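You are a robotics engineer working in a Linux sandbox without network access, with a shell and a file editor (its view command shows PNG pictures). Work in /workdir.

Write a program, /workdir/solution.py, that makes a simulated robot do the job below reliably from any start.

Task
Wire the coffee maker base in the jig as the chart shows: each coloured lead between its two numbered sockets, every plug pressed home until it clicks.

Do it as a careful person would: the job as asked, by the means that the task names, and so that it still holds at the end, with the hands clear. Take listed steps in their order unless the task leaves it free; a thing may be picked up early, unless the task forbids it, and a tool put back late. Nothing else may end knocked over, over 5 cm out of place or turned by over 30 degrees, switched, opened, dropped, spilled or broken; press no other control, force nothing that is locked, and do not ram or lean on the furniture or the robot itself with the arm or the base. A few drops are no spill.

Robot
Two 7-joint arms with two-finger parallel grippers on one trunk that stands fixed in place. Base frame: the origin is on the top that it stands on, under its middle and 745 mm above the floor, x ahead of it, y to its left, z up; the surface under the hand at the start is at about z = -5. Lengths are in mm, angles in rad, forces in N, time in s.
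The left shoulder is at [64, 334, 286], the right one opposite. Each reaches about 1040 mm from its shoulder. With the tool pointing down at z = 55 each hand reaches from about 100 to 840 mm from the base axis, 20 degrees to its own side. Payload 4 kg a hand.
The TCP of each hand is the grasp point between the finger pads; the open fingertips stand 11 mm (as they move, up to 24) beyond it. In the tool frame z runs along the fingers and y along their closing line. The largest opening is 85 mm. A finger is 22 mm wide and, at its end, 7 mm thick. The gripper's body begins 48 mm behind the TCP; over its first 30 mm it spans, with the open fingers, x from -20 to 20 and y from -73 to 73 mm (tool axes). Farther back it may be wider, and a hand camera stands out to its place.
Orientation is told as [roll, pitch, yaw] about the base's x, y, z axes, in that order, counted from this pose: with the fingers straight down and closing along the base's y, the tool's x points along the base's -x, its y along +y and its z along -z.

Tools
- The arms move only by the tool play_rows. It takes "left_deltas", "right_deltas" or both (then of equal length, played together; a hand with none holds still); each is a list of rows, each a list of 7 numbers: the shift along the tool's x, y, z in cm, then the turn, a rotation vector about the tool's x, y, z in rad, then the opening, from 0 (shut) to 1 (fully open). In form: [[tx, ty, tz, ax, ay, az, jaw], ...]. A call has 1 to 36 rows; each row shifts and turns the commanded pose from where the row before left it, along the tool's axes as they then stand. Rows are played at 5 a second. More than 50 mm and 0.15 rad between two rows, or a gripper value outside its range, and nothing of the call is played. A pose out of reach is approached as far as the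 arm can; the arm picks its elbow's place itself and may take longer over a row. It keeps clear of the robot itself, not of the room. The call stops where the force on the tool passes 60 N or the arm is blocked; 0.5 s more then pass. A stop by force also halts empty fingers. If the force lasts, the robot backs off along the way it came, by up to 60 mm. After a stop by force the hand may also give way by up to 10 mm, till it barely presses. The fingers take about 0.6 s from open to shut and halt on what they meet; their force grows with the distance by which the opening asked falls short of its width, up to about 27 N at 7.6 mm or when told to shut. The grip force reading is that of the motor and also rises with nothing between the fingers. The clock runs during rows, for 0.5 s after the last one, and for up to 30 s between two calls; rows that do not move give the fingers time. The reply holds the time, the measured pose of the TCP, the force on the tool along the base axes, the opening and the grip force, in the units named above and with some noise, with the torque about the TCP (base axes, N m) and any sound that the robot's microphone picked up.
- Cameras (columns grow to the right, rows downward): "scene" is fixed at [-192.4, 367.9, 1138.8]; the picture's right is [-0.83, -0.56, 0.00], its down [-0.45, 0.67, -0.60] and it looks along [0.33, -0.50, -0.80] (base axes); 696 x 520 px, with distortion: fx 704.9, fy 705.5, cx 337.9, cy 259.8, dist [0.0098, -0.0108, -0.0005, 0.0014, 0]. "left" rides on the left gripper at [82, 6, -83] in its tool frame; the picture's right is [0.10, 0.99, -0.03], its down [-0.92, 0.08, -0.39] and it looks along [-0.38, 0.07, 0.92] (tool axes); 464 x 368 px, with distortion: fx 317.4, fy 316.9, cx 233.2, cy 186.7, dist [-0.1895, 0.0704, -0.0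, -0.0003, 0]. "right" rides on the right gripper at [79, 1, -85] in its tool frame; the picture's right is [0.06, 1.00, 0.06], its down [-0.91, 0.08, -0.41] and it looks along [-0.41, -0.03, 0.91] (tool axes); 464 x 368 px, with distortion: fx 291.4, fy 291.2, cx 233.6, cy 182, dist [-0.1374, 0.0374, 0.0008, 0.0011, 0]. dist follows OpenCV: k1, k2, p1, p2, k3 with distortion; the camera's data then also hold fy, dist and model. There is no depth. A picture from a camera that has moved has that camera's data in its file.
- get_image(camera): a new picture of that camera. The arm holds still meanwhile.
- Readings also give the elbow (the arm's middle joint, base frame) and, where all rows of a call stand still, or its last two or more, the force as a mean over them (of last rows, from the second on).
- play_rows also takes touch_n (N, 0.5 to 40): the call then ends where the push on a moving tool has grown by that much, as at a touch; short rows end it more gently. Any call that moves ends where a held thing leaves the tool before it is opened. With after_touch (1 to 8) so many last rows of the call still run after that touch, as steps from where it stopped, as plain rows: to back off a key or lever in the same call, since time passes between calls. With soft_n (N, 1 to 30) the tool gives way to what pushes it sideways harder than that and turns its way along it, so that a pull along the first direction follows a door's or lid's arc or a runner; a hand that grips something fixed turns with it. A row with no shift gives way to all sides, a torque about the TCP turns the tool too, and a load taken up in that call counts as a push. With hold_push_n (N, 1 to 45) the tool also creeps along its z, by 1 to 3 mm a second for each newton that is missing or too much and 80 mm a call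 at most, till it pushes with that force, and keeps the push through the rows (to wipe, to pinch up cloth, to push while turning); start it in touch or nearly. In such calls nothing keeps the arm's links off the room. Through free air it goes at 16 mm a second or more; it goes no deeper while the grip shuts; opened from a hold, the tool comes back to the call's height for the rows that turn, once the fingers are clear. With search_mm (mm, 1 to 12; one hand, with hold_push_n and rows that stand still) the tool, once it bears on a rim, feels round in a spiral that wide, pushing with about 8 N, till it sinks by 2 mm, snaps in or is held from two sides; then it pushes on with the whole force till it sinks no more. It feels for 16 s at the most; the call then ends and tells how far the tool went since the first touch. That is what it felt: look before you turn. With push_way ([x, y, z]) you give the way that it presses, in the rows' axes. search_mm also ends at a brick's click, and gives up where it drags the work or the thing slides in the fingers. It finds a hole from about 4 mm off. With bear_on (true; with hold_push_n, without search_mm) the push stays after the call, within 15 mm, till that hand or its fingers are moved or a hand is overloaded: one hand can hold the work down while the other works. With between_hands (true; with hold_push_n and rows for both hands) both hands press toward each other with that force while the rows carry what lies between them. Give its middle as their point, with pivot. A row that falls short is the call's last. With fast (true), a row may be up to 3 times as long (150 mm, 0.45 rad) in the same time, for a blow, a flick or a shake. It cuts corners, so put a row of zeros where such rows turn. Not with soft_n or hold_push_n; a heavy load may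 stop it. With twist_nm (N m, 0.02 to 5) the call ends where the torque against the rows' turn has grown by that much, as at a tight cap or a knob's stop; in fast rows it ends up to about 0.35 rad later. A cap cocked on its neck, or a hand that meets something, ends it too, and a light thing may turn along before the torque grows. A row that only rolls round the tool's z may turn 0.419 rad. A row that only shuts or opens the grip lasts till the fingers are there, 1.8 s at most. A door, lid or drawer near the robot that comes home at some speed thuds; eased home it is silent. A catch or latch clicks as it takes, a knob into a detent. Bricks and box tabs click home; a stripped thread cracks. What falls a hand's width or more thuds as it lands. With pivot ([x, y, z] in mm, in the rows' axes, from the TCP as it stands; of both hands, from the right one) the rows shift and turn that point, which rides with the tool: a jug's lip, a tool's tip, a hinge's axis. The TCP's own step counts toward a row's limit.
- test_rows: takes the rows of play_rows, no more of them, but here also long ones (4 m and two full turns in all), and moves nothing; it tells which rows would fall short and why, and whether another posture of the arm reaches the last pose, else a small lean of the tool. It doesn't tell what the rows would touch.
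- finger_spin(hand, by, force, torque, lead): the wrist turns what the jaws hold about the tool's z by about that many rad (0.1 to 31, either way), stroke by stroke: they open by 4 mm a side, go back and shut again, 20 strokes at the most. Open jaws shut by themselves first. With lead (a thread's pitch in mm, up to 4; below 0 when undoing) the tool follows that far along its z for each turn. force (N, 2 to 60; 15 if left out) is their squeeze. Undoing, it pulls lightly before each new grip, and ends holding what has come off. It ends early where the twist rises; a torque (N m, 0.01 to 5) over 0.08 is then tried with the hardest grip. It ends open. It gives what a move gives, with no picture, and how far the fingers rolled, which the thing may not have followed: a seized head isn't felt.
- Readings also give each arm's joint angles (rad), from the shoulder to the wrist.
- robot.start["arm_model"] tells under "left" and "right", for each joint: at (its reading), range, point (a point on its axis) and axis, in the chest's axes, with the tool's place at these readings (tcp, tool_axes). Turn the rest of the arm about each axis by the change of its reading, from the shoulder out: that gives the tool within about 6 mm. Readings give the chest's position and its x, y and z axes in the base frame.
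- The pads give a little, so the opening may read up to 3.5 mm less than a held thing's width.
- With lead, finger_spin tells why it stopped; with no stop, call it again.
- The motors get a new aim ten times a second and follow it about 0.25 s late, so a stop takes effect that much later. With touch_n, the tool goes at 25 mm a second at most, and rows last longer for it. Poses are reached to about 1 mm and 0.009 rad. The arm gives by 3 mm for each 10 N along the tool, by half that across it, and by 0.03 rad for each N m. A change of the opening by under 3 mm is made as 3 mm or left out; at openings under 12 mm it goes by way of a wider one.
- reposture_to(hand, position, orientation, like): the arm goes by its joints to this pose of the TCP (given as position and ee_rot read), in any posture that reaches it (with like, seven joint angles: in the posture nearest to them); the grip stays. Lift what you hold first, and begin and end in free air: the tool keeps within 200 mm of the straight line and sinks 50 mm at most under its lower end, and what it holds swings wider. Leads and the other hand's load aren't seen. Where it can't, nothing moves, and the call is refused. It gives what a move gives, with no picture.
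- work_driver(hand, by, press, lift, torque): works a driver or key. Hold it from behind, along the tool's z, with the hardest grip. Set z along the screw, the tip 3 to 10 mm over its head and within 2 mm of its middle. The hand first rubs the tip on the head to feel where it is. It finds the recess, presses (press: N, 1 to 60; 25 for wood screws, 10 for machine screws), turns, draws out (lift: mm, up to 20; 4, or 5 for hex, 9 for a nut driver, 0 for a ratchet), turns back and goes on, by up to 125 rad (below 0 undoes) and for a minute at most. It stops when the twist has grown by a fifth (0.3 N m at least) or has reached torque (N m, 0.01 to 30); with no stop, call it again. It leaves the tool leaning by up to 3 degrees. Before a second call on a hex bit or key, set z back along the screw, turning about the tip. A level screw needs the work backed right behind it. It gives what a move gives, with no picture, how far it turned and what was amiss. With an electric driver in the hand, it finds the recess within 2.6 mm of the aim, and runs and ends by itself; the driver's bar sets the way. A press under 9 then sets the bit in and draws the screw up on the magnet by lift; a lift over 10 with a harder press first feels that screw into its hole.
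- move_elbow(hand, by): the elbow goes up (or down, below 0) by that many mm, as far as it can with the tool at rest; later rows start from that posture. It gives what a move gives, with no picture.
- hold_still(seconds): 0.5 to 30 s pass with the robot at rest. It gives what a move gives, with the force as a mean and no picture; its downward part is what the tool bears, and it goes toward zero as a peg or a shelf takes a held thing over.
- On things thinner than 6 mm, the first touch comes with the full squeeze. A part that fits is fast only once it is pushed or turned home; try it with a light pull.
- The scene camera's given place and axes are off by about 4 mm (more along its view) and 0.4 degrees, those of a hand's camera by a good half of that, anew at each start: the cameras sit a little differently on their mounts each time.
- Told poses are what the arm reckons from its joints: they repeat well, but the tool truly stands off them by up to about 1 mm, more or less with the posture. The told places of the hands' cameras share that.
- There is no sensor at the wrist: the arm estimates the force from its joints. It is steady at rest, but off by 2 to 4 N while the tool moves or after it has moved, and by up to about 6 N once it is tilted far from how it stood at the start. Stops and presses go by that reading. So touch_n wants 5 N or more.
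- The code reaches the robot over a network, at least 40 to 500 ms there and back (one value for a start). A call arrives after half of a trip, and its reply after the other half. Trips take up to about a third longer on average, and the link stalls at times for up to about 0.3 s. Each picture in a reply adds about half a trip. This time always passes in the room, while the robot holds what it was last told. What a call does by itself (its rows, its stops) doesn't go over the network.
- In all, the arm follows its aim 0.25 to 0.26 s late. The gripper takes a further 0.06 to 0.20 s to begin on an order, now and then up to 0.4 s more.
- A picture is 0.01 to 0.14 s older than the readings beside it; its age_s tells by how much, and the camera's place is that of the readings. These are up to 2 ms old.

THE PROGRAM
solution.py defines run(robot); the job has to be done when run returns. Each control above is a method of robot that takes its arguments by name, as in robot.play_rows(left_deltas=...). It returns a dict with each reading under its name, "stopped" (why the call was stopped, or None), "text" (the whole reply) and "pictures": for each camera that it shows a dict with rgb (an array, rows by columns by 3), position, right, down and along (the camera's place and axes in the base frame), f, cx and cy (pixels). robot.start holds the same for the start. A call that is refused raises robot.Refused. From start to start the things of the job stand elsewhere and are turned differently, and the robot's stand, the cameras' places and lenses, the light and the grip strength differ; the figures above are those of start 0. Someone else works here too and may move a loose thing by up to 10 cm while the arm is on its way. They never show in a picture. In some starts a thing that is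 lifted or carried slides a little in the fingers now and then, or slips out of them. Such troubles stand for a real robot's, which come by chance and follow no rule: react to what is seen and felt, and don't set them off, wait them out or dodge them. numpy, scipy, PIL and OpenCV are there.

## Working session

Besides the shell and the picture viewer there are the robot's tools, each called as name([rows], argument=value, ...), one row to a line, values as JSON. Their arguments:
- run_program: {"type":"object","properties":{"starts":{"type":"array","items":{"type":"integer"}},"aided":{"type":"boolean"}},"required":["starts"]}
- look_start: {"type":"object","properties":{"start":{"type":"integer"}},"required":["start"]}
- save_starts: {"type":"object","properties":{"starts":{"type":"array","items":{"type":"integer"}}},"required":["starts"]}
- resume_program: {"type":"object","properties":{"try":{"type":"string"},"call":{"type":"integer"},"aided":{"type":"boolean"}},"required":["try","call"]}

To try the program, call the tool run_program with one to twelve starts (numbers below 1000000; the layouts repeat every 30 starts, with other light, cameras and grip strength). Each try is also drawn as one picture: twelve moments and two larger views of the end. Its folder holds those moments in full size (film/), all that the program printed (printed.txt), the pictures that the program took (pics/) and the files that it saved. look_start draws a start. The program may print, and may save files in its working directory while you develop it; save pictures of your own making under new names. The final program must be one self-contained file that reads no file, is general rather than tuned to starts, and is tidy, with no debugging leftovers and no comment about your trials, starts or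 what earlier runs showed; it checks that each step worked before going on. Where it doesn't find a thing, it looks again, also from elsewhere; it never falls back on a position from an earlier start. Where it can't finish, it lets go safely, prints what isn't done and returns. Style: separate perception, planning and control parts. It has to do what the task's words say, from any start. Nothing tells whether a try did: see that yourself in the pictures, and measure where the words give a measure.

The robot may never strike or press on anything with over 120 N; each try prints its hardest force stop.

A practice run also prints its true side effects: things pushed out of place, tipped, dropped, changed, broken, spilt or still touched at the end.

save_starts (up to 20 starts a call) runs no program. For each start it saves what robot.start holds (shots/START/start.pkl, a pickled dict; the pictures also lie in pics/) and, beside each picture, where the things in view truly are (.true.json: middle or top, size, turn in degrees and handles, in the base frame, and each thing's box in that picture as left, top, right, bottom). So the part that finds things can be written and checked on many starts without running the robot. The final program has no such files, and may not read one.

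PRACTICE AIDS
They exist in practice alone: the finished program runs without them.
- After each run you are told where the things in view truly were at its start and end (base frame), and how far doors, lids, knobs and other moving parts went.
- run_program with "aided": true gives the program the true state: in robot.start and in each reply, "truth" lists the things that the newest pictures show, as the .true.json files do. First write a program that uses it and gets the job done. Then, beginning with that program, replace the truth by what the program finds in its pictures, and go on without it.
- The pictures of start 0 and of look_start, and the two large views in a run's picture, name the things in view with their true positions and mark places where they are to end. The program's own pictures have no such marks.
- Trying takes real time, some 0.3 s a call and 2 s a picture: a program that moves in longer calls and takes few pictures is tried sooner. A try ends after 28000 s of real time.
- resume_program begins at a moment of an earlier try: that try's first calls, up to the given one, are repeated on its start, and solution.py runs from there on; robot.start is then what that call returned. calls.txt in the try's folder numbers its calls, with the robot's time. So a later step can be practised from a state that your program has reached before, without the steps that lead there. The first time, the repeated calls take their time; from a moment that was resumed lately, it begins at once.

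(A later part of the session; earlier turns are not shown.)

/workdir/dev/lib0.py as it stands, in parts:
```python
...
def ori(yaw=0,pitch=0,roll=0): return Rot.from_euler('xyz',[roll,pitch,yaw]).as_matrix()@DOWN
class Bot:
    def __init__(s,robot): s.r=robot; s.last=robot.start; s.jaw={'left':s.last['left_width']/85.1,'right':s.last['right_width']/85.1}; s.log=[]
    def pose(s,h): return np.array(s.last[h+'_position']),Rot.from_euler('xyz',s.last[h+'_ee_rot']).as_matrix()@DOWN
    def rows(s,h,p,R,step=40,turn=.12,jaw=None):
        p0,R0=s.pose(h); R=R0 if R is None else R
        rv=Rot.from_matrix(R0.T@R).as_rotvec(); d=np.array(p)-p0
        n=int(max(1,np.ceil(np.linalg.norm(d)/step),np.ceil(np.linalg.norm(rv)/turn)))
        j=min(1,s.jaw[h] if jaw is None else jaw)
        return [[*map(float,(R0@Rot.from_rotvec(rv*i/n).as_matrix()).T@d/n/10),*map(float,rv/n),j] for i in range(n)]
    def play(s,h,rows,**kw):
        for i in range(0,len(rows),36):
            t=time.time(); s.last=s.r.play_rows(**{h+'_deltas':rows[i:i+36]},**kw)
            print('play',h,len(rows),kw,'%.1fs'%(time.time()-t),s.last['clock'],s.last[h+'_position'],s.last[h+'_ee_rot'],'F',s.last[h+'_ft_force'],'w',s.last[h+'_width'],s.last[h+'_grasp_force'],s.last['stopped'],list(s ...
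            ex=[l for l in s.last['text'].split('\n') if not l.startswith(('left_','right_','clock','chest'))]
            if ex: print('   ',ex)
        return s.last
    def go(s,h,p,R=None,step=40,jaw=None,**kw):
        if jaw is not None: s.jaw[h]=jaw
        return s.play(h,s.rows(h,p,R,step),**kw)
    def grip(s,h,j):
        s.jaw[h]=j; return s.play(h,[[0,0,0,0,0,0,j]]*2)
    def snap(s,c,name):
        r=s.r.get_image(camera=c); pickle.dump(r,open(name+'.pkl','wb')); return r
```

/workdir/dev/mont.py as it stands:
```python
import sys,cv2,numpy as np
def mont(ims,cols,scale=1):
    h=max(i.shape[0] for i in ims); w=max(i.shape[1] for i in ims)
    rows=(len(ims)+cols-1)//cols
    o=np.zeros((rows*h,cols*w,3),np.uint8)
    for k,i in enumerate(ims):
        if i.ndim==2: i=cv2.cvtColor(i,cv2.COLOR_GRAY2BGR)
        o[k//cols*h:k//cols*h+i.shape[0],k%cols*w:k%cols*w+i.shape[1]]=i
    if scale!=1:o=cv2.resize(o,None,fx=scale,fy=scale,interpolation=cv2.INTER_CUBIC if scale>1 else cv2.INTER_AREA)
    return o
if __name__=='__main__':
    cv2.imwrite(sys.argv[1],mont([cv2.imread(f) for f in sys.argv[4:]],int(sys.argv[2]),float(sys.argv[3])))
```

View /workdir/dev/m1.png

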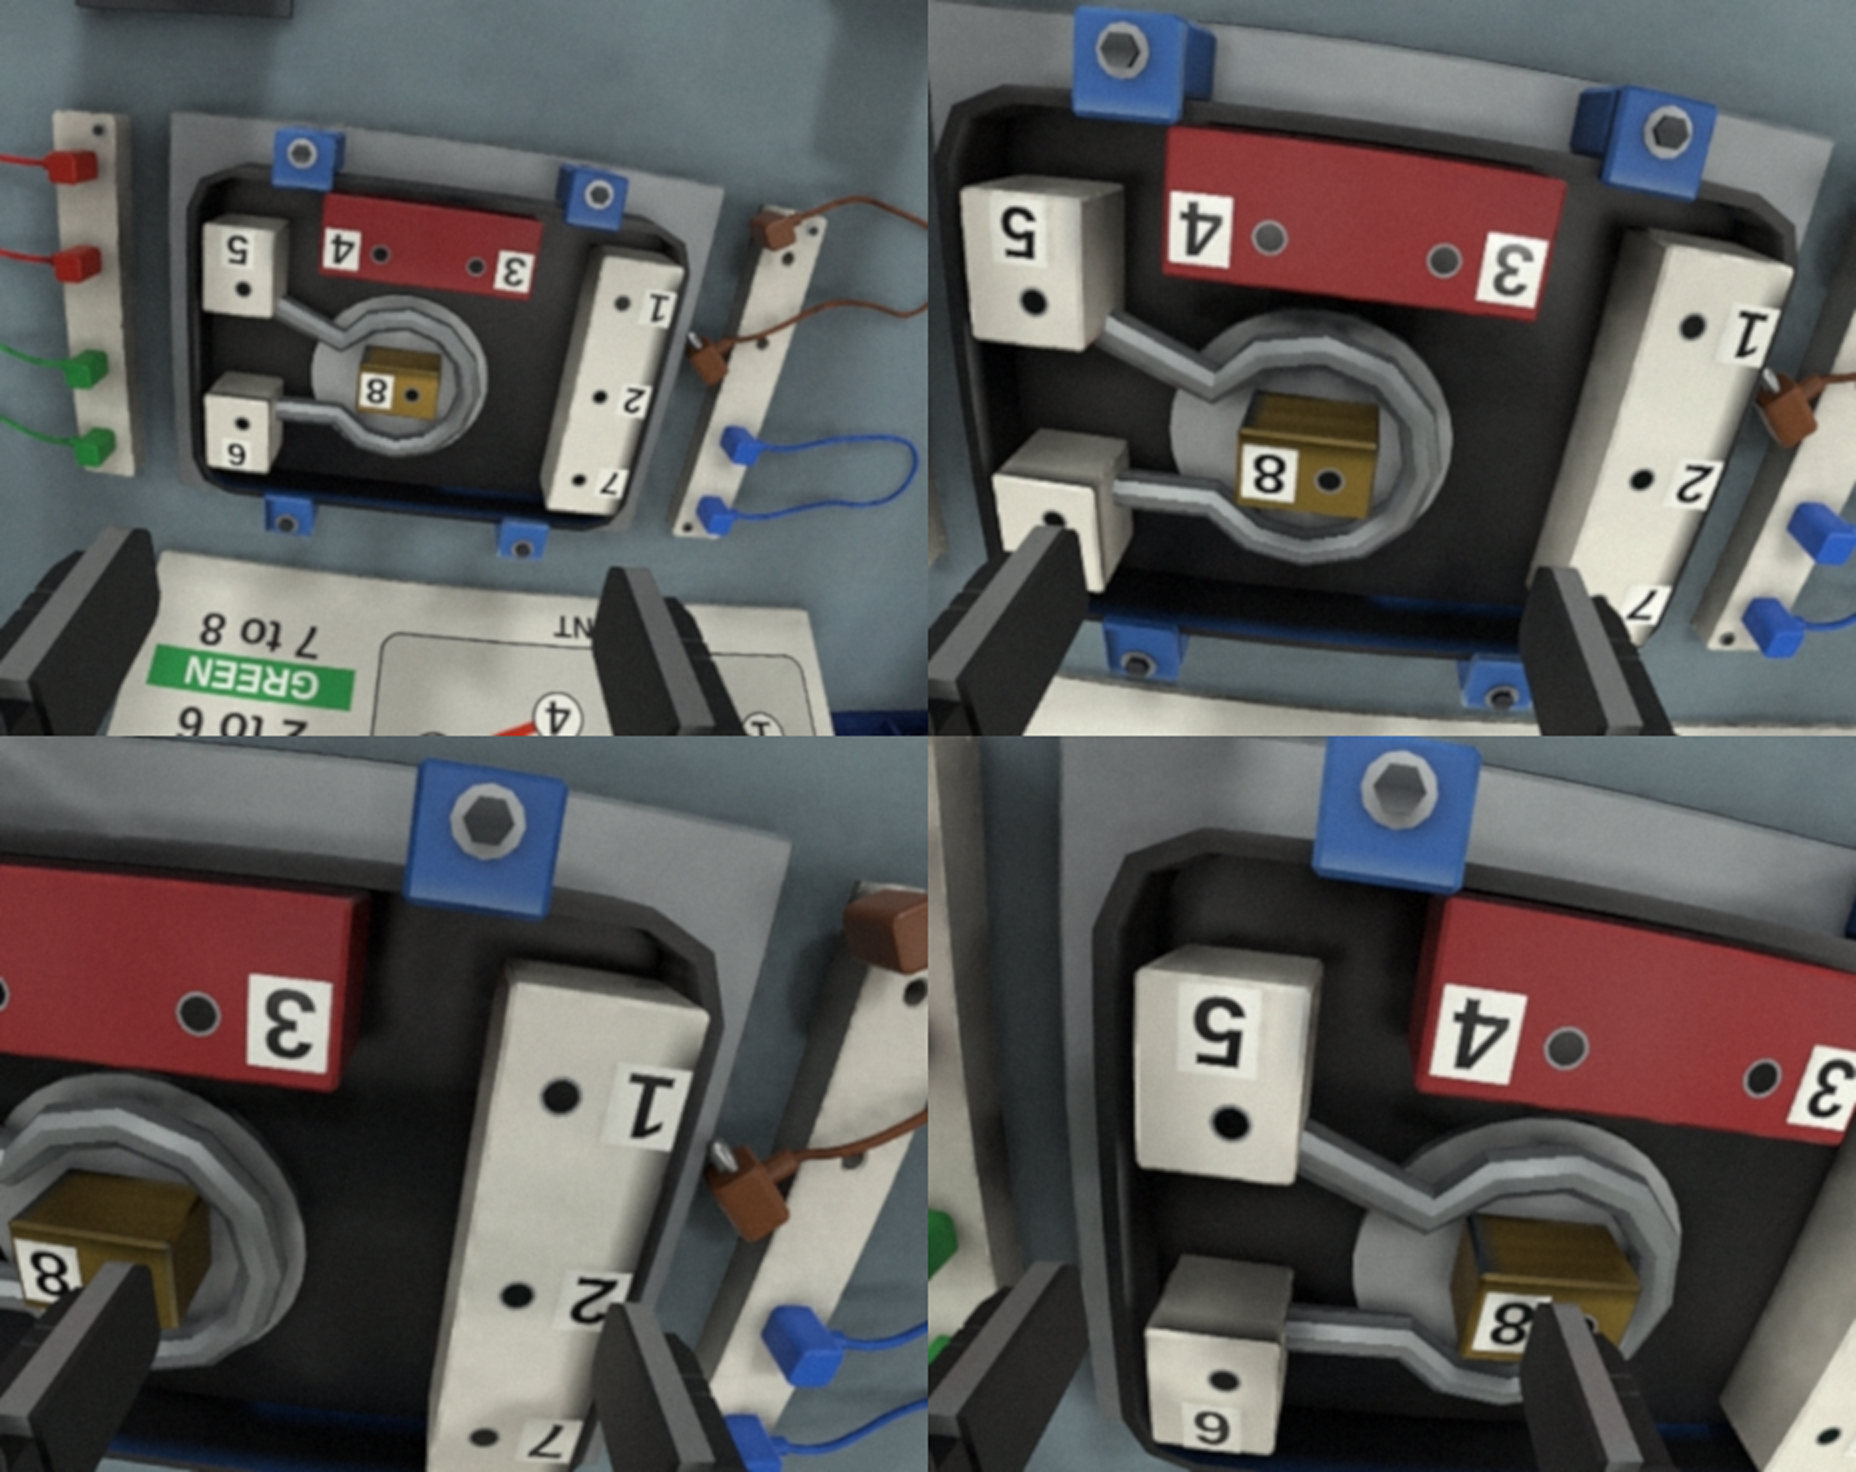

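View /workdir/dev/m2.png

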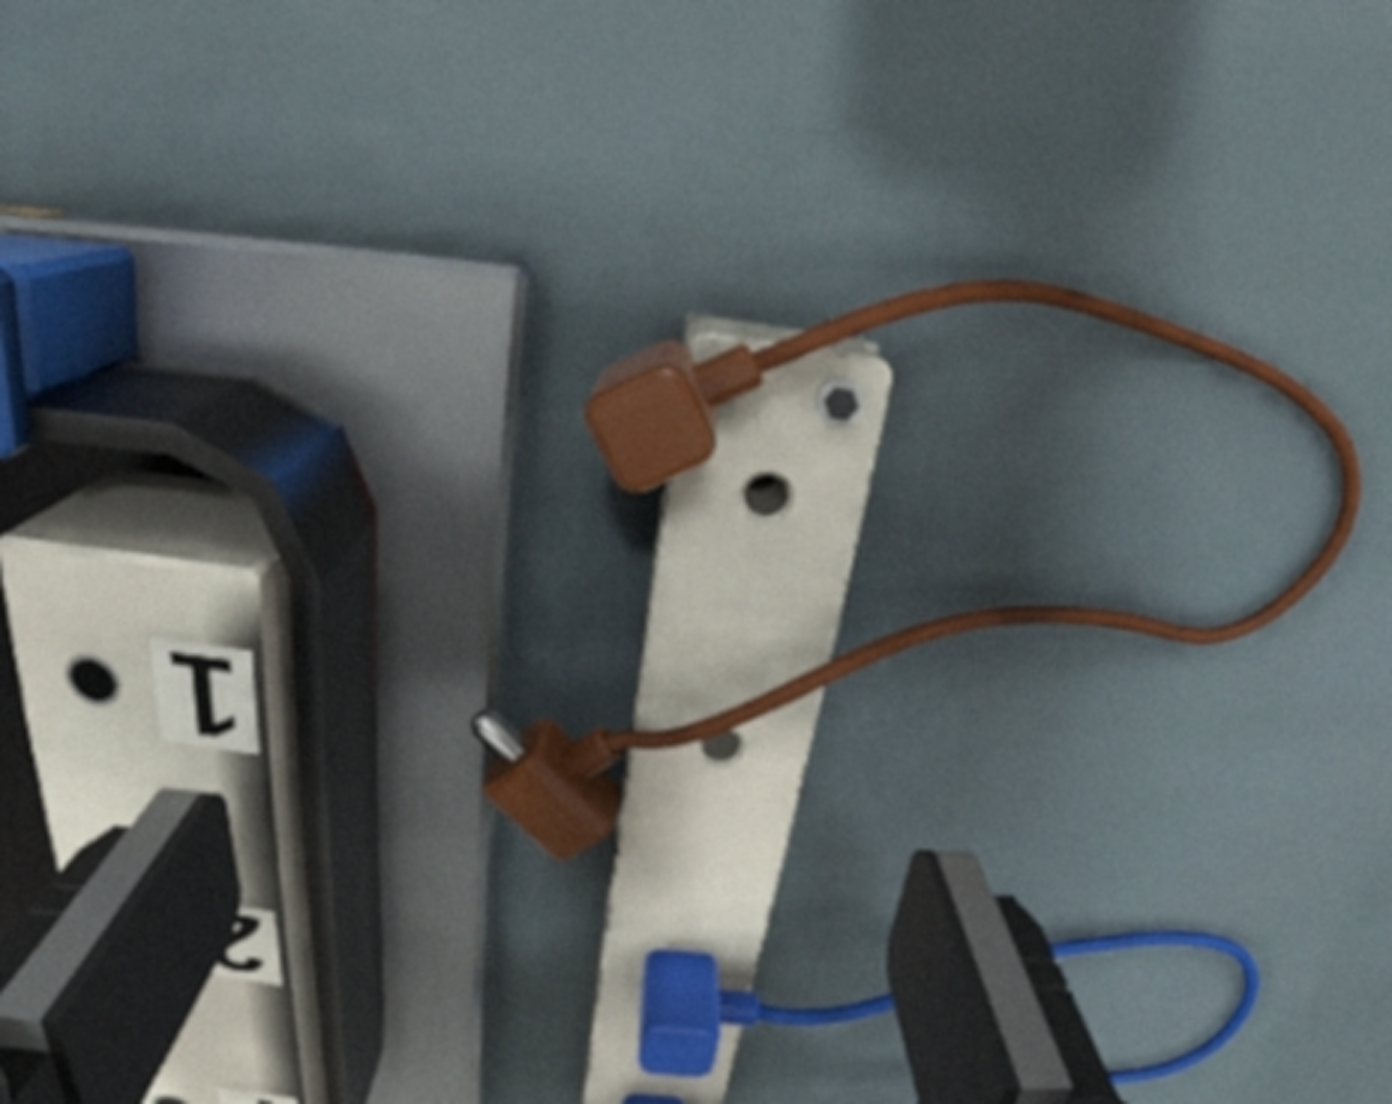

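```bash
cd /workdir; cat > dev/cam0.py <<'E'
import numpy as np,cv2,pickle
class Cam:
    def __init__(s,p):
        s.rgb=p['rgb']; s.c=np.array(p['position'],float); R=np.array([p['right'],p['down'],p['along']],float).T
        u,_,v=np.linalg.svd(R); s.R=u@v
        s.K=np.array([[p['f'],0,p['cx']],[0,p['fy'],p['cy']],[0,0,1.]]); s.d=np.array(p['dist'],float)
    def proj(s,P):
        q=(np.atleast_2d(P)-s.c)@s.R
        return cv2.projectPoints(q,np.zeros(3),np.zeros(3),s.K,s.d)[0][:,0]
    def ray(s,uv):
        n=cv2.undistortPointsIter(np.array(uv,float).reshape(-1,1,2),s.K,s.d,None,None,(3,40,1e-9))[:,0]
        r=np.c_[n,np.ones(len(n))]@s.R.T; return r/np.linalg.norm(r,axis=1)[:,None]
    def onz(s,uv,z):
        r=s.ray(uv); return s.c+r*((z-s.c[2])/r[:,2])[:,None]
def load(f):
    d=pickle.load(open(f,'rb')); return Cam(list(d['pictures'].values())[0])
def tri(obs):
    A=0;b=0
    for c,uv in obs:
        r=c.ray(uv)[0]; M=np.eye(3)-np.outer(r,r); A=A+M;b=b+M@c.c
    P=np.linalg.solve(A,b); return P.round(1),[np.round(np.linalg.norm(c.proj(P)[0]-uv),1) for c,uv in obs]
E
cd dev; python3 -c "
from cam0 import *
a=[load(f'../runs/004_start0/a{i}.pkl') for i in range(5)]
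def o(x,y):
    k=int(x>928)+2*int(y>736); return a[k],np.array([(x%928+.5)/2-.5,(y%736+.5)/2-.5])
def p(x,y): return a[4],np.array([(x+.5)/3-.5,(y+.5)/3-.5])
for n,ob in dict(s1=[o(622,302),o(1692,326),o(561,1096),p(93,680)],s2=[o(599,397),o(1641,479),o(517,1295)],s7=[o(579,479),o(484,1437)],s3=[o(476,266),o(1444,260),o(199,1014),o(1763,1077)],s4=[o(380,254),o(1269,238),o(1566,1048)],s5=[o(243,289),o(1033,301),o(1231,1123)],s6=[o(242,423),o(1224,1380),o(1052,520)],s8=[o(412,395),o(1329,481)],
 clampFL=[o(599,194),o(1670,131),o(488,821)],clampFR=[o(301,153),o(1122,49),o(1400,790)],clampBR=[o(286,523),o(1137,663)],clampBL=[o(522,548),o(1502,697)],plateFL=[o(723,188),o(1833,144),o(790,843),p(518,268)],rackhole=[o(788,259),p(767,493)],rackhole2=[o(762,343),p(721,745)],screw=[o(812,231),p(841,402),o(916,992)]).items(): print(n,*tri(ob))
"
```

```text
s1 [ 224.8 -120.    43.9] [np.float64(0.5), np.float64(0.3), np.float64(0.7), np.float64(0.3)]
s2 [ 271.4 -122.    44.2] [np.float64(0.1), np.float64(0.1), np.float64(0.1)]
s7 [ 316.7 -123.9   45.2] [np.float64(0.0), np.float64(0.0)]
s3 [ 215.2 -186.9   44.1] [np.float64(0.4), np.float64(0.1), np.float64(0.4), np.float64(0.6)]
s4 [ 213.8 -228.4   43.5] [np.float64(0.4), np.float64(0.1), np.float64(0.9)]
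s5 [ 234.1 -288.3   43.9] [np.float64(0.2), np.float64(0.5), np.float64(1.1)]
s6 [ 300.4 -290.7   44.9] [np.float64(0.2), np.float64(0.6), np.float64(0.2)]
s8 [ 277.6 -210.    45.6] [np.float64(0.0), np.float64(0.0)]
clampFL [ 178.5 -139.1   46. ] [np.float64(0.4), np.float64(0.4), np.float64(1.1)]
clampFR [ 173.9 -263.4   43.6] [np.float64(0.4), np.float64(0.4), np.float64(1.2)]
clampBR [ 357.1 -270.3   44.7] [np.float64(0.0), np.float64(0.1)]
clampBL [ 361.  -146.5   46. ] [np.float64(0.1), np.float64(0.1)]
plateFL [171.  -67.4   7.2] [np.float64(0.6), np.float64(2.0), np.float64(1.0), np.float64(2.3)]
rackhole [200.1 -26.7  12.4] [np.float64(0.2), np.float64(0.4)]
rackhole2 [246.5 -28.6  12.6] [np.float64(0.1), np.float64(0.2)]
screw [191.9 -12.5  -2.3] [np.float64(7.1), np.float64(9.0), np.float64(19.8)]
```

```bash
cd /workdir; cat dev/lib0.py > solution.py; cat >> solution.py <<'E'
def run(robot):
    b=Bot(robot); H='left'
    b.go('right',[400,-600,380],ori())
    p,_=b.pose(H); b.go(H,[p[0],p[1],360])
    R=ori(np.radians(88))
    b.go(H,[302,-28,360],R)
    b.go(H,[302,-28,80],R,jaw=.35); b.snap(H,'a0')
    b.go(H,[302,-28,42],R,step=10); b.snap(H,'a1')
    b.grip(H,0); b.snap(H,'a2')
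    b.go(H,[302,-28,47],R,step=5)
    b.go(H,[302,-28,110],R,step=10); b.snap(H,'a3')
    b.go(H,[271.4,-122,110],R,step=20)
    b.go(H,[271.4,-122,89],R,step=10); r=b.snap(H,'a4'); print([t for t in r['truth'] if t['name']=='blue plug'])
    for z in range(87,68,-2):
        b.play(H,[[0,0,.2,0,0,0,0]]); print([t for t in b.last['truth'] if t['name']=='blue plug'][:1])
        if abs(b.last[H+'_ft_force'][2])>35: break
    b.snap(H,'a5')
    b.play(H,[[0,0,0,0,0,0,0]]*5,hold_push_n=30,search_mm=4); print([t for t in b.last['truth'] if t['name']=='blue plug'][:1])
    b.snap(H,'a6')
    for i in range(4):
        b.play(H,[[0,0,-.3,0,0,0,0]]); print([t for t in b.last['truth'] if t['name']=='blue plug'][:1])
    b.grip(H,.35)
    b.go(H,[271.4,-122,150],R,step=20); b.snap(H,'a7');b.snap('scene','s')
E
sed -i "s/if not l.startswith(('left_','right_','clock','chest'))/if not l.startswith(('left_','right_','clock','chest','left joints','right joints'))/" solution.py dev/lib0.py
```

```text
(no output)
```

run_program(starts=[0], aided=true)

```text
start 0: the program ran to its end; ended at 45 s after 36 calls; force stops 0; side effects: none; picture: runs/005_start0/film.png
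truly, at the start (base frame, mm): brown lead middle [199.0, 24.0, 6.0]; brown plug middle [183.0, -43.0, 17.0], turned -149.0 degrees; brown plug middle [252.0, -59.0, 10.0], turned -57.0 degrees; blue lead middle [328.0, 53.0, 4.0]; blue plug middle [302.0, -28.0, 17.0], turned 178.0 degrees; blue plug middle [348.0, -29.0, 17.0], turned 178.0 degrees; red lead middle [206.0, -464.0, 4.0]; red plug middle [186.0, -382.0, 17.0], turned -2.0 degrees; red plug middle [233.0, -384.0, 17.0], turned -2.0 degrees; green lead middle [309.0, -468.0, 4.0]; green plug middle [289.0, -386.0, 17.0], turned -2.0 degrees; green plug middle [335.0, -387.0, 17.0], turned -2.0 degrees; wiring chart middle [532.0, -148.0, 133.0], turned -93.0 degrees; crate middle [606.0, -712.0, 32.0], turned -91.0 degrees; crate middle [277.0, -756.0, 32.0], turned -17.0 degrees
truly, at the end (base frame, mm): brown lead middle [199.0, 24.0, 5.0]; brown plug middle [183.0, -43.0, 17.0], turned -149.0 degrees; brown plug middle [252.0, -59.0, 11.0], turned -26.0 degrees; blue lead middle [258.0, -20.0, 17.0]; blue plug middle [269.0, -118.0, 51.0], turned -179.0 degrees; blue plug middle [345.0, -32.0, 17.0], turned -129.0 degrees; red lead middle [206.0, -464.0, 4.0]; red plug middle [186.0, -382.0, 17.0], turned -2.0 degrees; red plug middle [233.0, -384.0, 17.0], turned -2.0 degrees; green lead middle [309.0, -468.0, 4.0]; green plug middle [289.0, -386.0, 17.0], turned -2.0 degrees; green plug middle [335.0, -387.0, 17.0], turned -2.0 degrees; wiring chart middle [532.0, -148.0, 133.0], turned -93.0 degrees; crate middle [277.0, -756.0, 32.0], turned -17.0 degrees; crate middle [606.0, -712.0, 32.0], turned -91.0 degrees
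002, -0.002, 1.537] F [-3.8, 7.3, 20.5] w 14.4 26.6 None []
[{'name': 'blue plug', 'centre': [271.0, -122.0, 57.0], 'size': [14.0, 23.0, 31.0], 'yaw': 178.0, 'tilt': 0, 'foot_top_z': [42.0, 73.0]}]
play left 1 {} 1.0s 26.6 [271.4, -121.7, 83.4] [0.002, -0.002, 1.536] F [-4.3, 8.5, 24.4] w 14.4 26.4 None []
[{'name': 'blue plug', 'centre': [271.0, -122.0, 57.0], 'size': [14.0, 23.0, 31.0], 'yaw': 178.0, 'tilt': 0, 'foot_top_z': [42.0, 73.0]}]
play left 1 {} 0.8s 27.4 [271.4, -121.7, 83.4] [0.002, 0.0, 1.536] F [-4.8, 9.7, 28.2] w 14.4 27.0 None []
[{'name': 'blue plug', 'centre': [271.0, -122.0, 57.0], 'size': [14.0, 23.0, 31.0], 'yaw': 178.0, 'tilt': 0, 'foot_top_z': [42.0, 73.0]}]
play left 5 {'hold_push_n': 30, 'search_mm': 4} 18.5s 37.4 [266.8, -115.0, 77.2] [-0.087, 0.1, 1.587] F [0.4, -0.5, 2.1] w 14.4 27.5 stopped in row 5 (left hand): it sank and bears again, or is held from two sides; the commanded pose is now the measured one []
    ['the left tool went since the first touch: [-4.6, 6.5, -6.5]', 'stopped in row 5 (left hand): it sank and bears again, or is held from two sides; the commanded pose is now the measured one']
[{'name': 'blue plug', 'centre': [269.0, -118.0, 51.0], 'size': [14.0, 23.0, 31.0], 'yaw': -179.0, 'tilt': 8, 'foot_top_z': [34.0, 68.0]}]
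play left 1 {} 1.0s 38.5 [266.8, -115.0, 77.2] [-0.087, 0.099, 1.585] F [1.3, -2.4, -4.0] w 14.4 26.8 None []
[{'name': 'blue plug', 'centre': [269.0, -118.0, 51.0], 'size': [14.0, 23.0, 31.0], 'yaw': -179.0, 'tilt': 7, 'foot_top_z': [34.0, 68.0]}]
play left 1 {} 0.9s 39.4 [266.8, -115.0, 77.2] [-0.089, 0.099, 1.585] F [2.9, -5.9, -10.4] w 14.4 26.8 None []
[{'name': 'blue plug', 'centre': [269.0, -118.0, 51.0], 'size': [14.0, 23.0, 31.0], 'yaw': -179.0, 'tilt': 7, 'foot_top_z': [34.0, 68.0]}]
play left 1 {} 0.9s 40.2 [266.8, -115.0, 77.2] [-0.089, 0.099, 1.585] F [3.9, -7.9, -16.3] w 14.4 26.7 None []
[{'name': 'blue plug', 'centre': [269.0, -118.0, 51.0], 'size': [14.0, 23.0, 31.0], 'yaw': -179.0, 'tilt': 7, 'foot_top_z': [34.0, 68.0]}]
play left 1 {} 0.9s 41.0 [266.8, -115.0, 77.2] [-0.089, 0.099, 1.585] F [5.5, -11.3, -22.8] w 14.4 26.7 None []
[{'name': 'blue plug', 'centre': [269.0, -118.0, 51.0], 'size': [14.0, 23.0, 31.0], 'yaw': -179.0, 'tilt': 8, 'foot_top_z': [34.0, 68.0]}]
play left 2 {} 2.0s 42.9 [266.8, -115.0, 77.2] [-0.089, 0.099, 1.585] F [0.1, 0.2, 1.7] w 29.5 0.1 None []
play left 4 {} 1.2s 44.4 [269.6, -120.2, 162.3] [0.0, 0.0, 1.534] F [-1.7, -0.5, -1.1] w 29.5 0.0 None []
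```

```bash
cd /workdir; cut -c1-220 runs/005_start0/printed.txt; python3 dev/mont.py dev/m1.png 3 1.4 runs/005_start0/pics/0{0[1-9],[1-9]?}_left.png 2>/dev/null || python3 dev/mont.py dev/m1.png 3 1.4 $(ls runs/005_start0/pics/*_left.png | tail -n +2)
```

```text
play right 4 {} 1.3s 2.1 [400.3, -599.4, 379.7] [0.0, -0.001, 0.0] F [0.9, -0.9, -0.3] w 85.1 0.2 None []
play left 2 {} 0.6s 3.2 [537.2, -78.5, 357.2] [0.0, -0.002, 0.0] F [-1.5, 1.2, 1.0] w 85.1 0.1 None []
play left 13 {} 2.1s 6.7 [301.3, -28.9, 359.0] [-0.002, 0.004, 1.532] F [0.5, -1.4, -0.2] w 85.1 0.0 None []
play left 7 {} 1.6s 8.7 [301.3, -26.4, 79.6] [0.002, -0.003, 1.536] F [-1.7, 0.5, 0.6] w 29.5 0.1 None []
play left 4 {} 1.0s 10.6 [302.1, -27.5, 42.6] [0.002, -0.002, 1.536] F [-0.5, 1.7, 0.7] w 29.5 0.0 None []
play left 2 {} 1.3s 12.2 [302.6, -27.6, 42.8] [0.0, -0.002, 1.536] F [-0.5, 1.0, 1.4] w 14.4 27.0 None []
play left 1 {} 1.3s 13.3 [301.5, -28.2, 47.0] [0.0, -0.002, 1.536] F [-2.9, 1.2, -0.8] w 14.4 26.7 None []
play left 7 {} 3.5s 15.4 [302.4, -28.0, 110.2] [0.0, -0.002, 1.536] F [-1.5, -0.4, -0.8] w 14.4 27.2 None []
play left 5 {} 3.6s 17.4 [272.2, -122.7, 109.8] [0.002, 0.007, 1.536] F [-1.0, 0.3, -0.4] w 14.4 26.9 None []
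play left 3 {} 3.2s 18.7 [270.9, -121.4, 90.2] [-0.004, 0.004, 1.537] F [-1.0, 0.4, 0.9] w 14.4 27.2 None []
[{'name': 'blue plug', 'centre': [271.0, -122.0, 64.0], 'size': [14.0, 23.0, 31.0], 'yaw': 178.0, 'tilt': 0, 'foot_top_z': [48.0, 79.0]}, {'name': 'blue plug', 'centre': [345.0, -32.0, 17.0], 'size': [14.0, 23.0, 31.0], 
play left 1 {} 1.7s 19.8 [271.2, -121.4, 87.3] [0.0, -0.003, 1.537] F [-1.4, -0.4, 0.8] w 14.4 27.2 None []
[{'name': 'blue plug', 'centre': [271.0, -121.0, 61.0], 'size': [14.0, 23.0, 31.0], 'yaw': 178.0, 'tilt': 0, 'foot_top_z': [46.0, 76.0]}]
play left 1 {} 1.4s 20.6 [271.2, -121.4, 85.9] [0.0, -0.003, 1.537] F [-1.6, 0.5, -0.9] w 14.4 27.1 None []
[{'name': 'blue plug', 'centre': [271.0, -121.0, 60.0], 'size': [14.0, 23.0, 31.0], 'yaw': 178.0, 'tilt': 0, 'foot_top_z': [44.0, 75.0]}]
play left 1 {} 1.6s 21.5 [271.1, -121.5, 83.6] [0.0, -0.003, 1.537] F [-1.6, 1.2, -0.4] w 14.4 26.9 None []
[{'name': 'blue plug', 'centre': [271.0, -121.0, 57.0], 'size': [14.0, 23.0, 31.0], 'yaw': 178.0, 'tilt': 0, 'foot_top_z': [42.0, 73.0]}]
play left 1 {} 1.3s 22.3 [271.3, -121.8, 83.5] [0.0, -0.002, 1.537] F [-1.6, 2.4, 5.1] w 14.4 26.9 None []
[{'name': 'blue plug', 'centre': [271.0, -122.0, 57.0], 'size': [14.0, 23.0, 31.0], 'yaw': 178.0, 'tilt': 0, 'foot_top_z': [42.0, 73.0]}]
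play left 1 {} 1.1s 23.2 [271.3, -121.8, 83.5] [0.002, -0.002, 1.537] F [-2.2, 3.6, 9.0] w 14.4 27.2 None []
[{'name': 'blue plug', 'centre': [271.0, -122.0, 57.0], 'size': [14.0, 23.0, 31.0], 'yaw': 178.0, 'tilt': 0, 'foot_top_z': [42.0, 73.0]}]
play left 1 {} 1.2s 24.0 [271.3, -121.7, 83.5] [0.002, -0.002, 1.537] F [-2.7, 4.8, 13.0] w 14.4 26.4 None []
[{'name': 'blue plug', 'centre': [271.0, -122.0, 57.0], 'size': [14.0, 23.0, 31.0], 'yaw': 178.0, 'tilt': 0, 'foot_top_z': [42.0, 73.0]}]
play left 1 {} 0.9s 24.9 [271.3, -121.7, 83.5] [0.002, -0.002, 1.537] F [-3.2, 6.0, 16.7] w 14.4 26.5 None []
[{'name': 'blue plug', 'centre': [271.0, -122.0, 57.0], 'size': [14.0, 23.0, 31.0], 'yaw': 178.0, 'tilt': 0, 'foot_top_z': [42.0, 73.0]}]
play left 1 {} 0.9s 25.7 [271.4, -121.7, 83.4] [0.002, -0.002, 1.537] F [-3.8, 7.3, 20.5] w 14.4 26.6 None []
[{'name': 'blue plug', 'centre': [271.0, -122.0, 57.0], 'size': [14.0, 23.0, 31.0], 'yaw': 178.0, 'tilt': 0, 'foot_top_z': [42.0, 73.0]}]
play left 1 {} 1.0s 26.6 [271.4, -121.7, 83.4] [0.002, -0.002, 1.536] F [-4.3, 8.5, 24.4] w 14.4 26.4 None []
[{'name': 'blue plug', 'centre': [271.0, -122.0, 57.0], 'size': [14.0, 23.0, 31.0], 'yaw': 178.0, 'tilt': 0, 'foot_top_z': [42.0, 73.0]}]
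play left 1 {} 0.8s 27.4 [271.4, -121.7, 83.4] [0.002, 0.0, 1.536] F [-4.8, 9.7, 28.2] w 14.4 27.0 None []
[{'name': 'blue plug', 'centre': [271.0, -122.0, 57.0], 'size': [14.0, 23.0, 31.0], 'yaw': 178.0, 'tilt': 0, 'foot_top_z': [42.0, 73.0]}]
play left 5 {'hold_push_n': 30, 'search_mm': 4} 18.5s 37.4 [266.8, -115.0, 77.2] [-0.087, 0.1, 1.587] F [0.4, -0.5, 2.1] w 14.4 27.5 stopped in row 5 (left hand): it sank and bears again, or is held from two sides; the c
    ['the left tool went since the first touch: [-4.6, 6.5, -6.5]', 'stopped in row 5 (left hand): it sank and bears again, or is held from two sides; the commanded pose is now the measured one']
[{'name': 'blue plug', 'centre': [269.0, -118.0, 51.0], 'size': [14.0, 23.0, 31.0], 'yaw': -179.0, 'tilt': 8, 'foot_top_z': [34.0, 68.0]}]
play left 1 {} 1.0s 38.5 [266.8, -115.0, 77.2] [-0.087, 0.099, 1.585] F [1.3, -2.4, -4.0] w 14.4 26.8 None []
[{'name': 'blue plug', 'centre': [269.0, -118.0, 51.0], 'size': [14.0, 23.0, 31.0], 'yaw': -179.0, 'tilt': 7, 'foot_top_z': [34.0, 68.0]}]
play left 1 {} 0.9s 39.4 [266.8, -115.0, 77.2] [-0.089, 0.099, 1.585] F [2.9, -5.9, -10.4] w 14.4 26.8 None []
[{'name': 'blue plug', 'centre': [269.0, -118.0, 51.0], 'size': [14.0, 23.0, 31.0], 'yaw': -179.0, 'tilt': 7, 'foot_top_z': [34.0, 68.0]}]
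play left 1 {} 0.9s 40.2 [266.8, -115.0, 77.2] [-0.089, 0.099, 1.585] F [3.9, -7.9, -16.3] w 14.4 26.7 None []
[{'name': 'blue plug', 'centre': [269.0, -118.0, 51.0], 'size': [14.0, 23.0, 31.0], 'yaw': -179.0, 'tilt': 7, 'foot_top_z': [34.0, 68.0]}]
play left 1 {} 0.9s 41.0 [266.8, -115.0, 77.2] [-0.089, 0.099, 1.585] F [5.5, -11.3, -22.8] w 14.4 26.7 None []
[{'name': 'blue plug', 'centre': [269.0, -118.0, 51.0], 'size': [14.0, 23.0, 31.0], 'yaw': -179.0, 'tilt': 8, 'foot_top_z': [34.0, 68.0]}]
play left 2 {} 2.0s 42.9 [266.8, -115.0, 77.2] [-0.089, 0.099, 1.585] F [0.1, 0.2, 1.7] w 29.5 0.1 None []
play left 4 {} 1.2s 44.4 [269.6, -120.2, 162.3] [0.0, 0.0, 1.534] F [-1.7, -0.5, -1.1] w 29.5 0.0 None []
```

View /workdir/dev/m1.png

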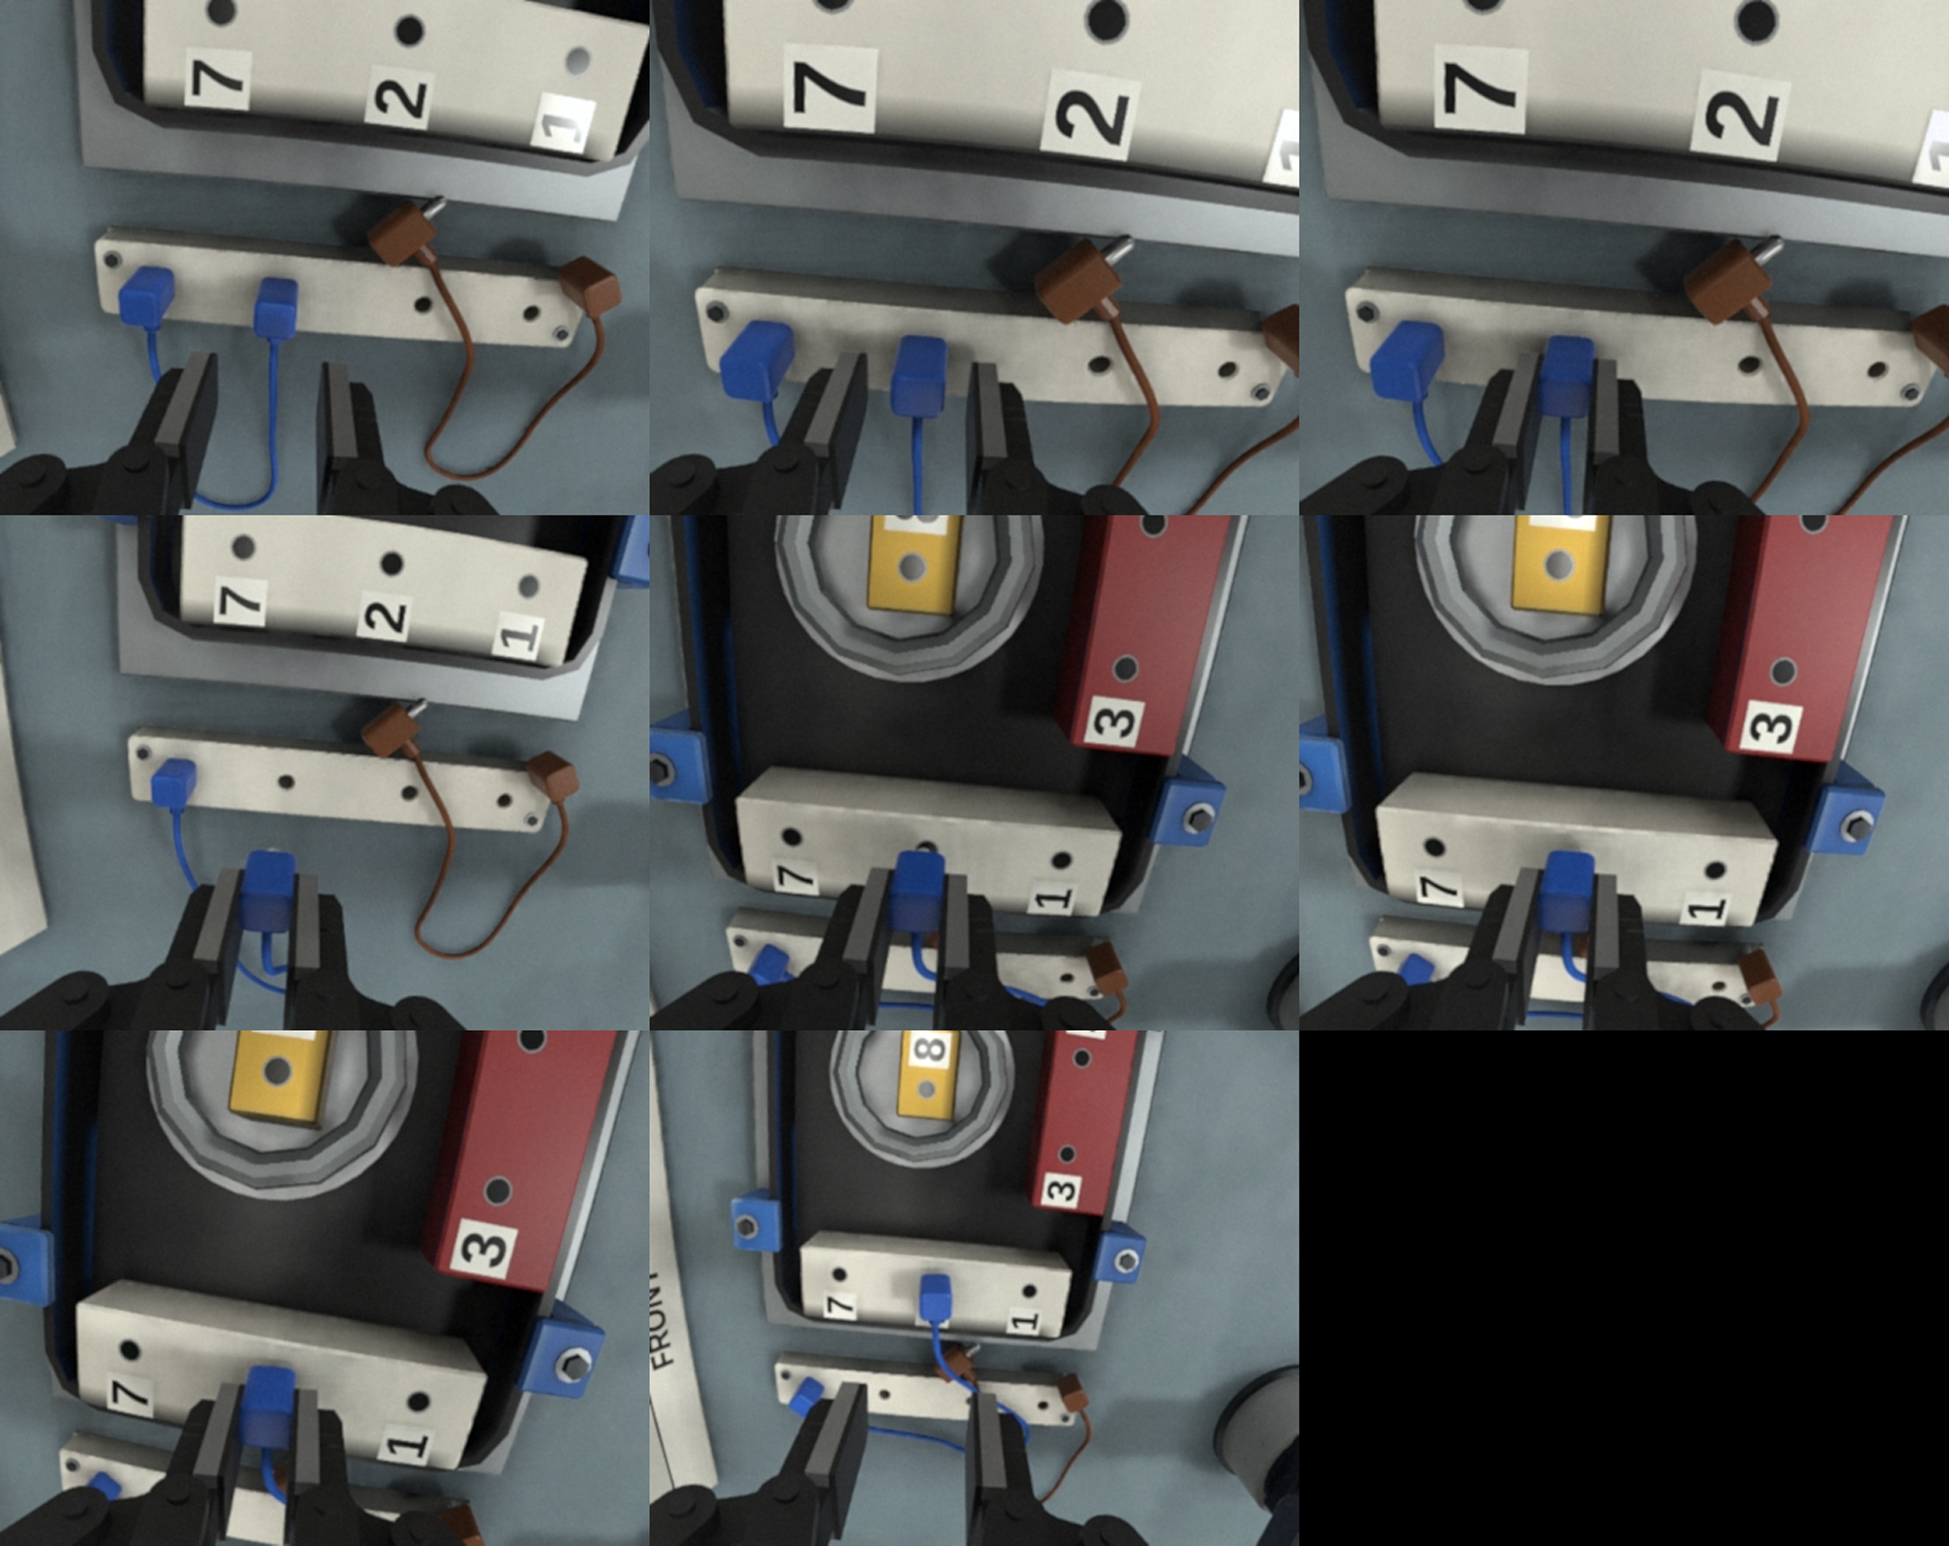

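```bash
cd /workdir; cat runs/005_start0/calls.txt | head -16; python3 - <<'E'
s=open('dev/lib0.py').read()
s=s.replace("s.log=[]","s.log=[]; s.cmd={h:s.pose(h) for h in s.jaw}")
s=s.replace("p0,R0=s.pose(h); R=R0","p0,R0=s.cmd[h]; R=R0")
s=s.replace("            print('play'","""            p,R=s.cmd[h]
            for r in rows[i:i+36]: p=p+R@np.array(r[:3])*10; R=R@Rot.from_rotvec(r[3:6]).as_matrix()
            s.cmd[h]=s.pose(h) if 'now the measured' in (s.last['stopped'] or '') else (p,R)
            print('play'""")
s=s.replace("s.last['stopped'],list(s.last.get('pictures',{})))","'T',s.last[h+'_wrist_torque'],'cmd',s.cmd[h][0].round(1))")
s+='''    def truth(s,name):
        print('   TRUE',[(t['centre'],t['yaw'],t['tilt'],t['foot_top_z']) for t in s.last.get('truth',[]) if t['name']==name])
'''
open('dev/lib0.py','w').write(s)
E
cat dev/lib0.py > solution.py; cat >> solution.py <<'E'
def run(robot):
    b=Bot(robot); H='left'; b.jaw[H]=0
    R=ori(np.radians(88))
    b.play(H,[[0]*7]*3); b.cmd[H]=b.pose(H)
    for dx,dy in [(0,2.5),(0,2),(0,1.5),(0,1),(0,-2.5),(0,-2),(0,-1.5),(0,-1),(2,0),(1.5,0),(1,0),(-2,0),(-1.5,0),(-1,0)]:
        print('---',dx,dy)
        b.go(H,[270+dx,-119+dy,88],R)
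        b.go(H,[270+dx,-119+dy,79],R,step=2); b.truth('blue plug')
        b.go(H,[270+dx,-119+dy,90],R,step=5)
    b.go(H,[270,-119,86],R)
    for z in range(84,50,-2):
        b.play(H,[[0,0,.2,0,0,0,0]]); b.truth('blue plug')
        if abs(b.last[H+'_ft_force'][2])>42: break
    b.snap(H,'a5')
E
```

```text
1 2.1 s play_rows
2 3.2 s play_rows
3 6.7 s play_rows
4 8.7 s play_rows
5 8.9 s get_image
6 10.6 s play_rows
7 10.7 s get_image
8 12.2 s play_rows
9 12.4 s get_image
10 13.3 s play_rows
11 15.4 s play_rows
12 15.6 s get_image
13 17.4 s play_rows
14 18.7 s play_rows
15 18.8 s get_image
16 19.8 s play_rows
```

resume_program(try="005_start0", call=15, aided=true)

```text
start 0: the program ran to its end; ended at 89 s after 62 calls; force stops 0; side effects: cw blue lead a is still touched; picture: runs/006_start0/film.png
truly, at the start (base frame, mm): brown lead middle [199.0, 24.0, 6.0]; brown plug middle [183.0, -43.0, 17.0], turned -149.0 degrees; brown plug middle [252.0, -59.0, 10.0], turned -57.0 degrees; blue lead middle [328.0, 53.0, 4.0]; blue plug middle [302.0, -28.0, 17.0], turned 178.0 degrees; blue plug middle [348.0, -29.0, 17.0], turned 178.0 degrees; red lead middle [206.0, -464.0, 4.0]; red plug middle [186.0, -382.0, 17.0], turned -2.0 degrees; red plug middle [233.0, -384.0, 17.0], turned -2.0 degrees; green lead middle [309.0, -468.0, 4.0]; green plug middle [289.0, -386.0, 17.0], turned -2.0 degrees; green plug middle [335.0, -387.0, 17.0], turned -2.0 degrees; wiring chart middle [532.0, -148.0, 133.0], turned -93.0 degrees; crate middle [606.0, -712.0, 32.0], turned -91.0 degrees; crate middle [277.0, -756.0, 32.0], turned -17.0 degrees
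truly, at the end (base frame, mm): brown lead middle [199.0, 24.0, 5.0]; brown plug middle [183.0, -43.0, 17.0], turned -149.0 degrees; brown plug middle [252.0, -59.0, 12.0], turned -20.0 degrees; blue lead middle [259.0, -21.0, 17.0]; blue plug middle [270.0, -119.0, 48.0], turned 178.0 degrees; blue plug middle [345.0, -32.0, 17.0], turned -129.0 degrees; red lead middle [206.0, -464.0, 4.0]; red plug middle [186.0, -382.0, 17.0], turned -2.0 degrees; red plug middle [233.0, -384.0, 17.0], turned -2.0 degrees; green lead middle [309.0, -468.0, 4.0]; green plug middle [289.0, -386.0, 17.0], turned -2.0 degrees; green plug middle [335.0, -387.0, 17.0], turned -2.0 degrees; wiring chart middle [532.0, -148.0, 133.0], turned -93.0 degrees; crate middle [277.0, -756.0, 32.0], turned -17.0 degrees; crate middle [606.0, -712.0, 32.0], turned -91.0 degrees
, -0.002, 1.536] F [-5.5, 7.2, 21.4] w 14.4 26.8 T [-0.1, -0.05, 0.03] cmd [ 270. -119.   70.]
   TRUE [([270.0, -120.0, 56.0], 178.0, 0, [40.0, 71.0]), ([345.0, -32.0, 17.0], -129.0, 0, [1.0, 32.0])]
play left 1 {} 1.3s 81.6 [270.5, -119.0, 78.9] [0.0, -0.004, 1.537] F [-4.2, 7.6, 17.7] w 14.4 26.6 T [-0.23, -0.25, -0.06] cmd [ 270. -119.   68.]
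   TRUE [([270.0, -119.0, 53.0], 178.0, 0, [37.0, 68.0]), ([345.0, -32.0, 17.0], -129.0, 0, [1.0, 32.0])]
play left 1 {} 1.3s 82.5 [270.3, -118.9, 77.9] [0.002, -0.004, 1.537] F [-4.4, 8.1, 19.0] w 14.4 26.3 T [-0.2, -0.24, -0.06] cmd [ 270. -119.   66.]
   TRUE [([270.0, -119.0, 51.0], 178.0, 0, [36.0, 67.0]), ([345.0, -32.0, 17.0], -129.0, 0, [1.0, 32.0])]
play left 1 {} 1.8s 83.3 [270.6, -118.7, 75.6] [0.0, -0.004, 1.537] F [-4.4, 8.2, 19.5] w 14.4 27.3 T [-0.21, -0.24, -0.05] cmd [ 270. -119.   64.]
   TRUE [([270.0, -119.0, 49.0], 178.0, 0, [34.0, 65.0]), ([345.0, -32.0, 17.0], -129.0, 0, [1.0, 32.0])]
play left 1 {} 1.9s 84.2 [270.4, -118.8, 73.9] [0.0, -0.004, 1.537] F [-4.3, 8.0, 20.2] w 14.4 27.1 T [-0.24, -0.27, -0.06] cmd [ 270. -119.   62.]
    ['heard: snap']
   TRUE [([270.0, -119.0, 48.0], 178.0, 0, [32.0, 63.0]), ([345.0, -32.0, 17.0], -129.0, 0, [1.0, 32.0])]
play left 1 {} 0.9s 85.0 [270.3, -118.8, 73.9] [0.0, -0.002, 1.537] F [-4.8, 9.1, 23.7] w 14.4 26.8 T [-0.24, -0.27, -0.06] cmd [ 270. -119.   60.]
   TRUE [([270.0, -119.0, 48.0], 178.0, 0, [32.0, 63.0]), ([345.0, -32.0, 17.0], -129.0, 0, [1.0, 32.0])]
play left 1 {} 0.9s 85.9 [270.3, -118.7, 73.9] [0.0, 0.0, 1.538] F [-5.4, 10.3, 27.6] w 14.4 27.1 T [-0.24, -0.25, -0.06] cmd [ 270. -119.   58.]
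   TRUE [([270.0, -119.0, 48.0], 178.0, 0, [32.0, 63.0]), ([345.0, -32.0, 17.0], -129.0, 0, [1.0, 32.0])]
play left 1 {} 0.9s 86.7 [270.3, -118.7, 73.9] [0.0, 0.0, 1.538] F [-6.0, 11.5, 31.2] w 14.4 26.4 T [-0.21, -0.27, -0.07] cmd [ 270. -119.   56.]
   TRUE [([270.0, -119.0, 48.0], 178.0, 0, [32.0, 63.0]), ([345.0, -32.0, 17.0], -129.0, 0, [1.0, 32.0])]
play left 1 {} 0.9s 87.6 [270.3, -118.7, 73.9] [0.0, 0.0, 1.538] F [-6.5, 12.8, 35.1] w 14.4 27.2 T [-0.19, -0.25, -0.07] cmd [ 270. -119.   54.]
   TRUE [([270.0, -119.0, 48.0], 178.0, 0, [32.0, 63.0]), ([345.0, -32.0, 17.0], -129.0, 0, [1.0, 32.0])]
play left 1 {} 0.9s 88.5 [270.3, -118.7, 73.9] [0.0, 0.0, 1.538] F [-7.1, 13.9, 38.9] w 14.4 26.1 T [-0.15, -0.24, -0.07] cmd [ 270. -119.   52.]
   TRUE [([270.0, -119.0, 48.0], 178.0, 0, [32.0, 63.0]), ([345.0, -32.0, 17.0], -129.0, 0, [1.0, 32.0])]
```

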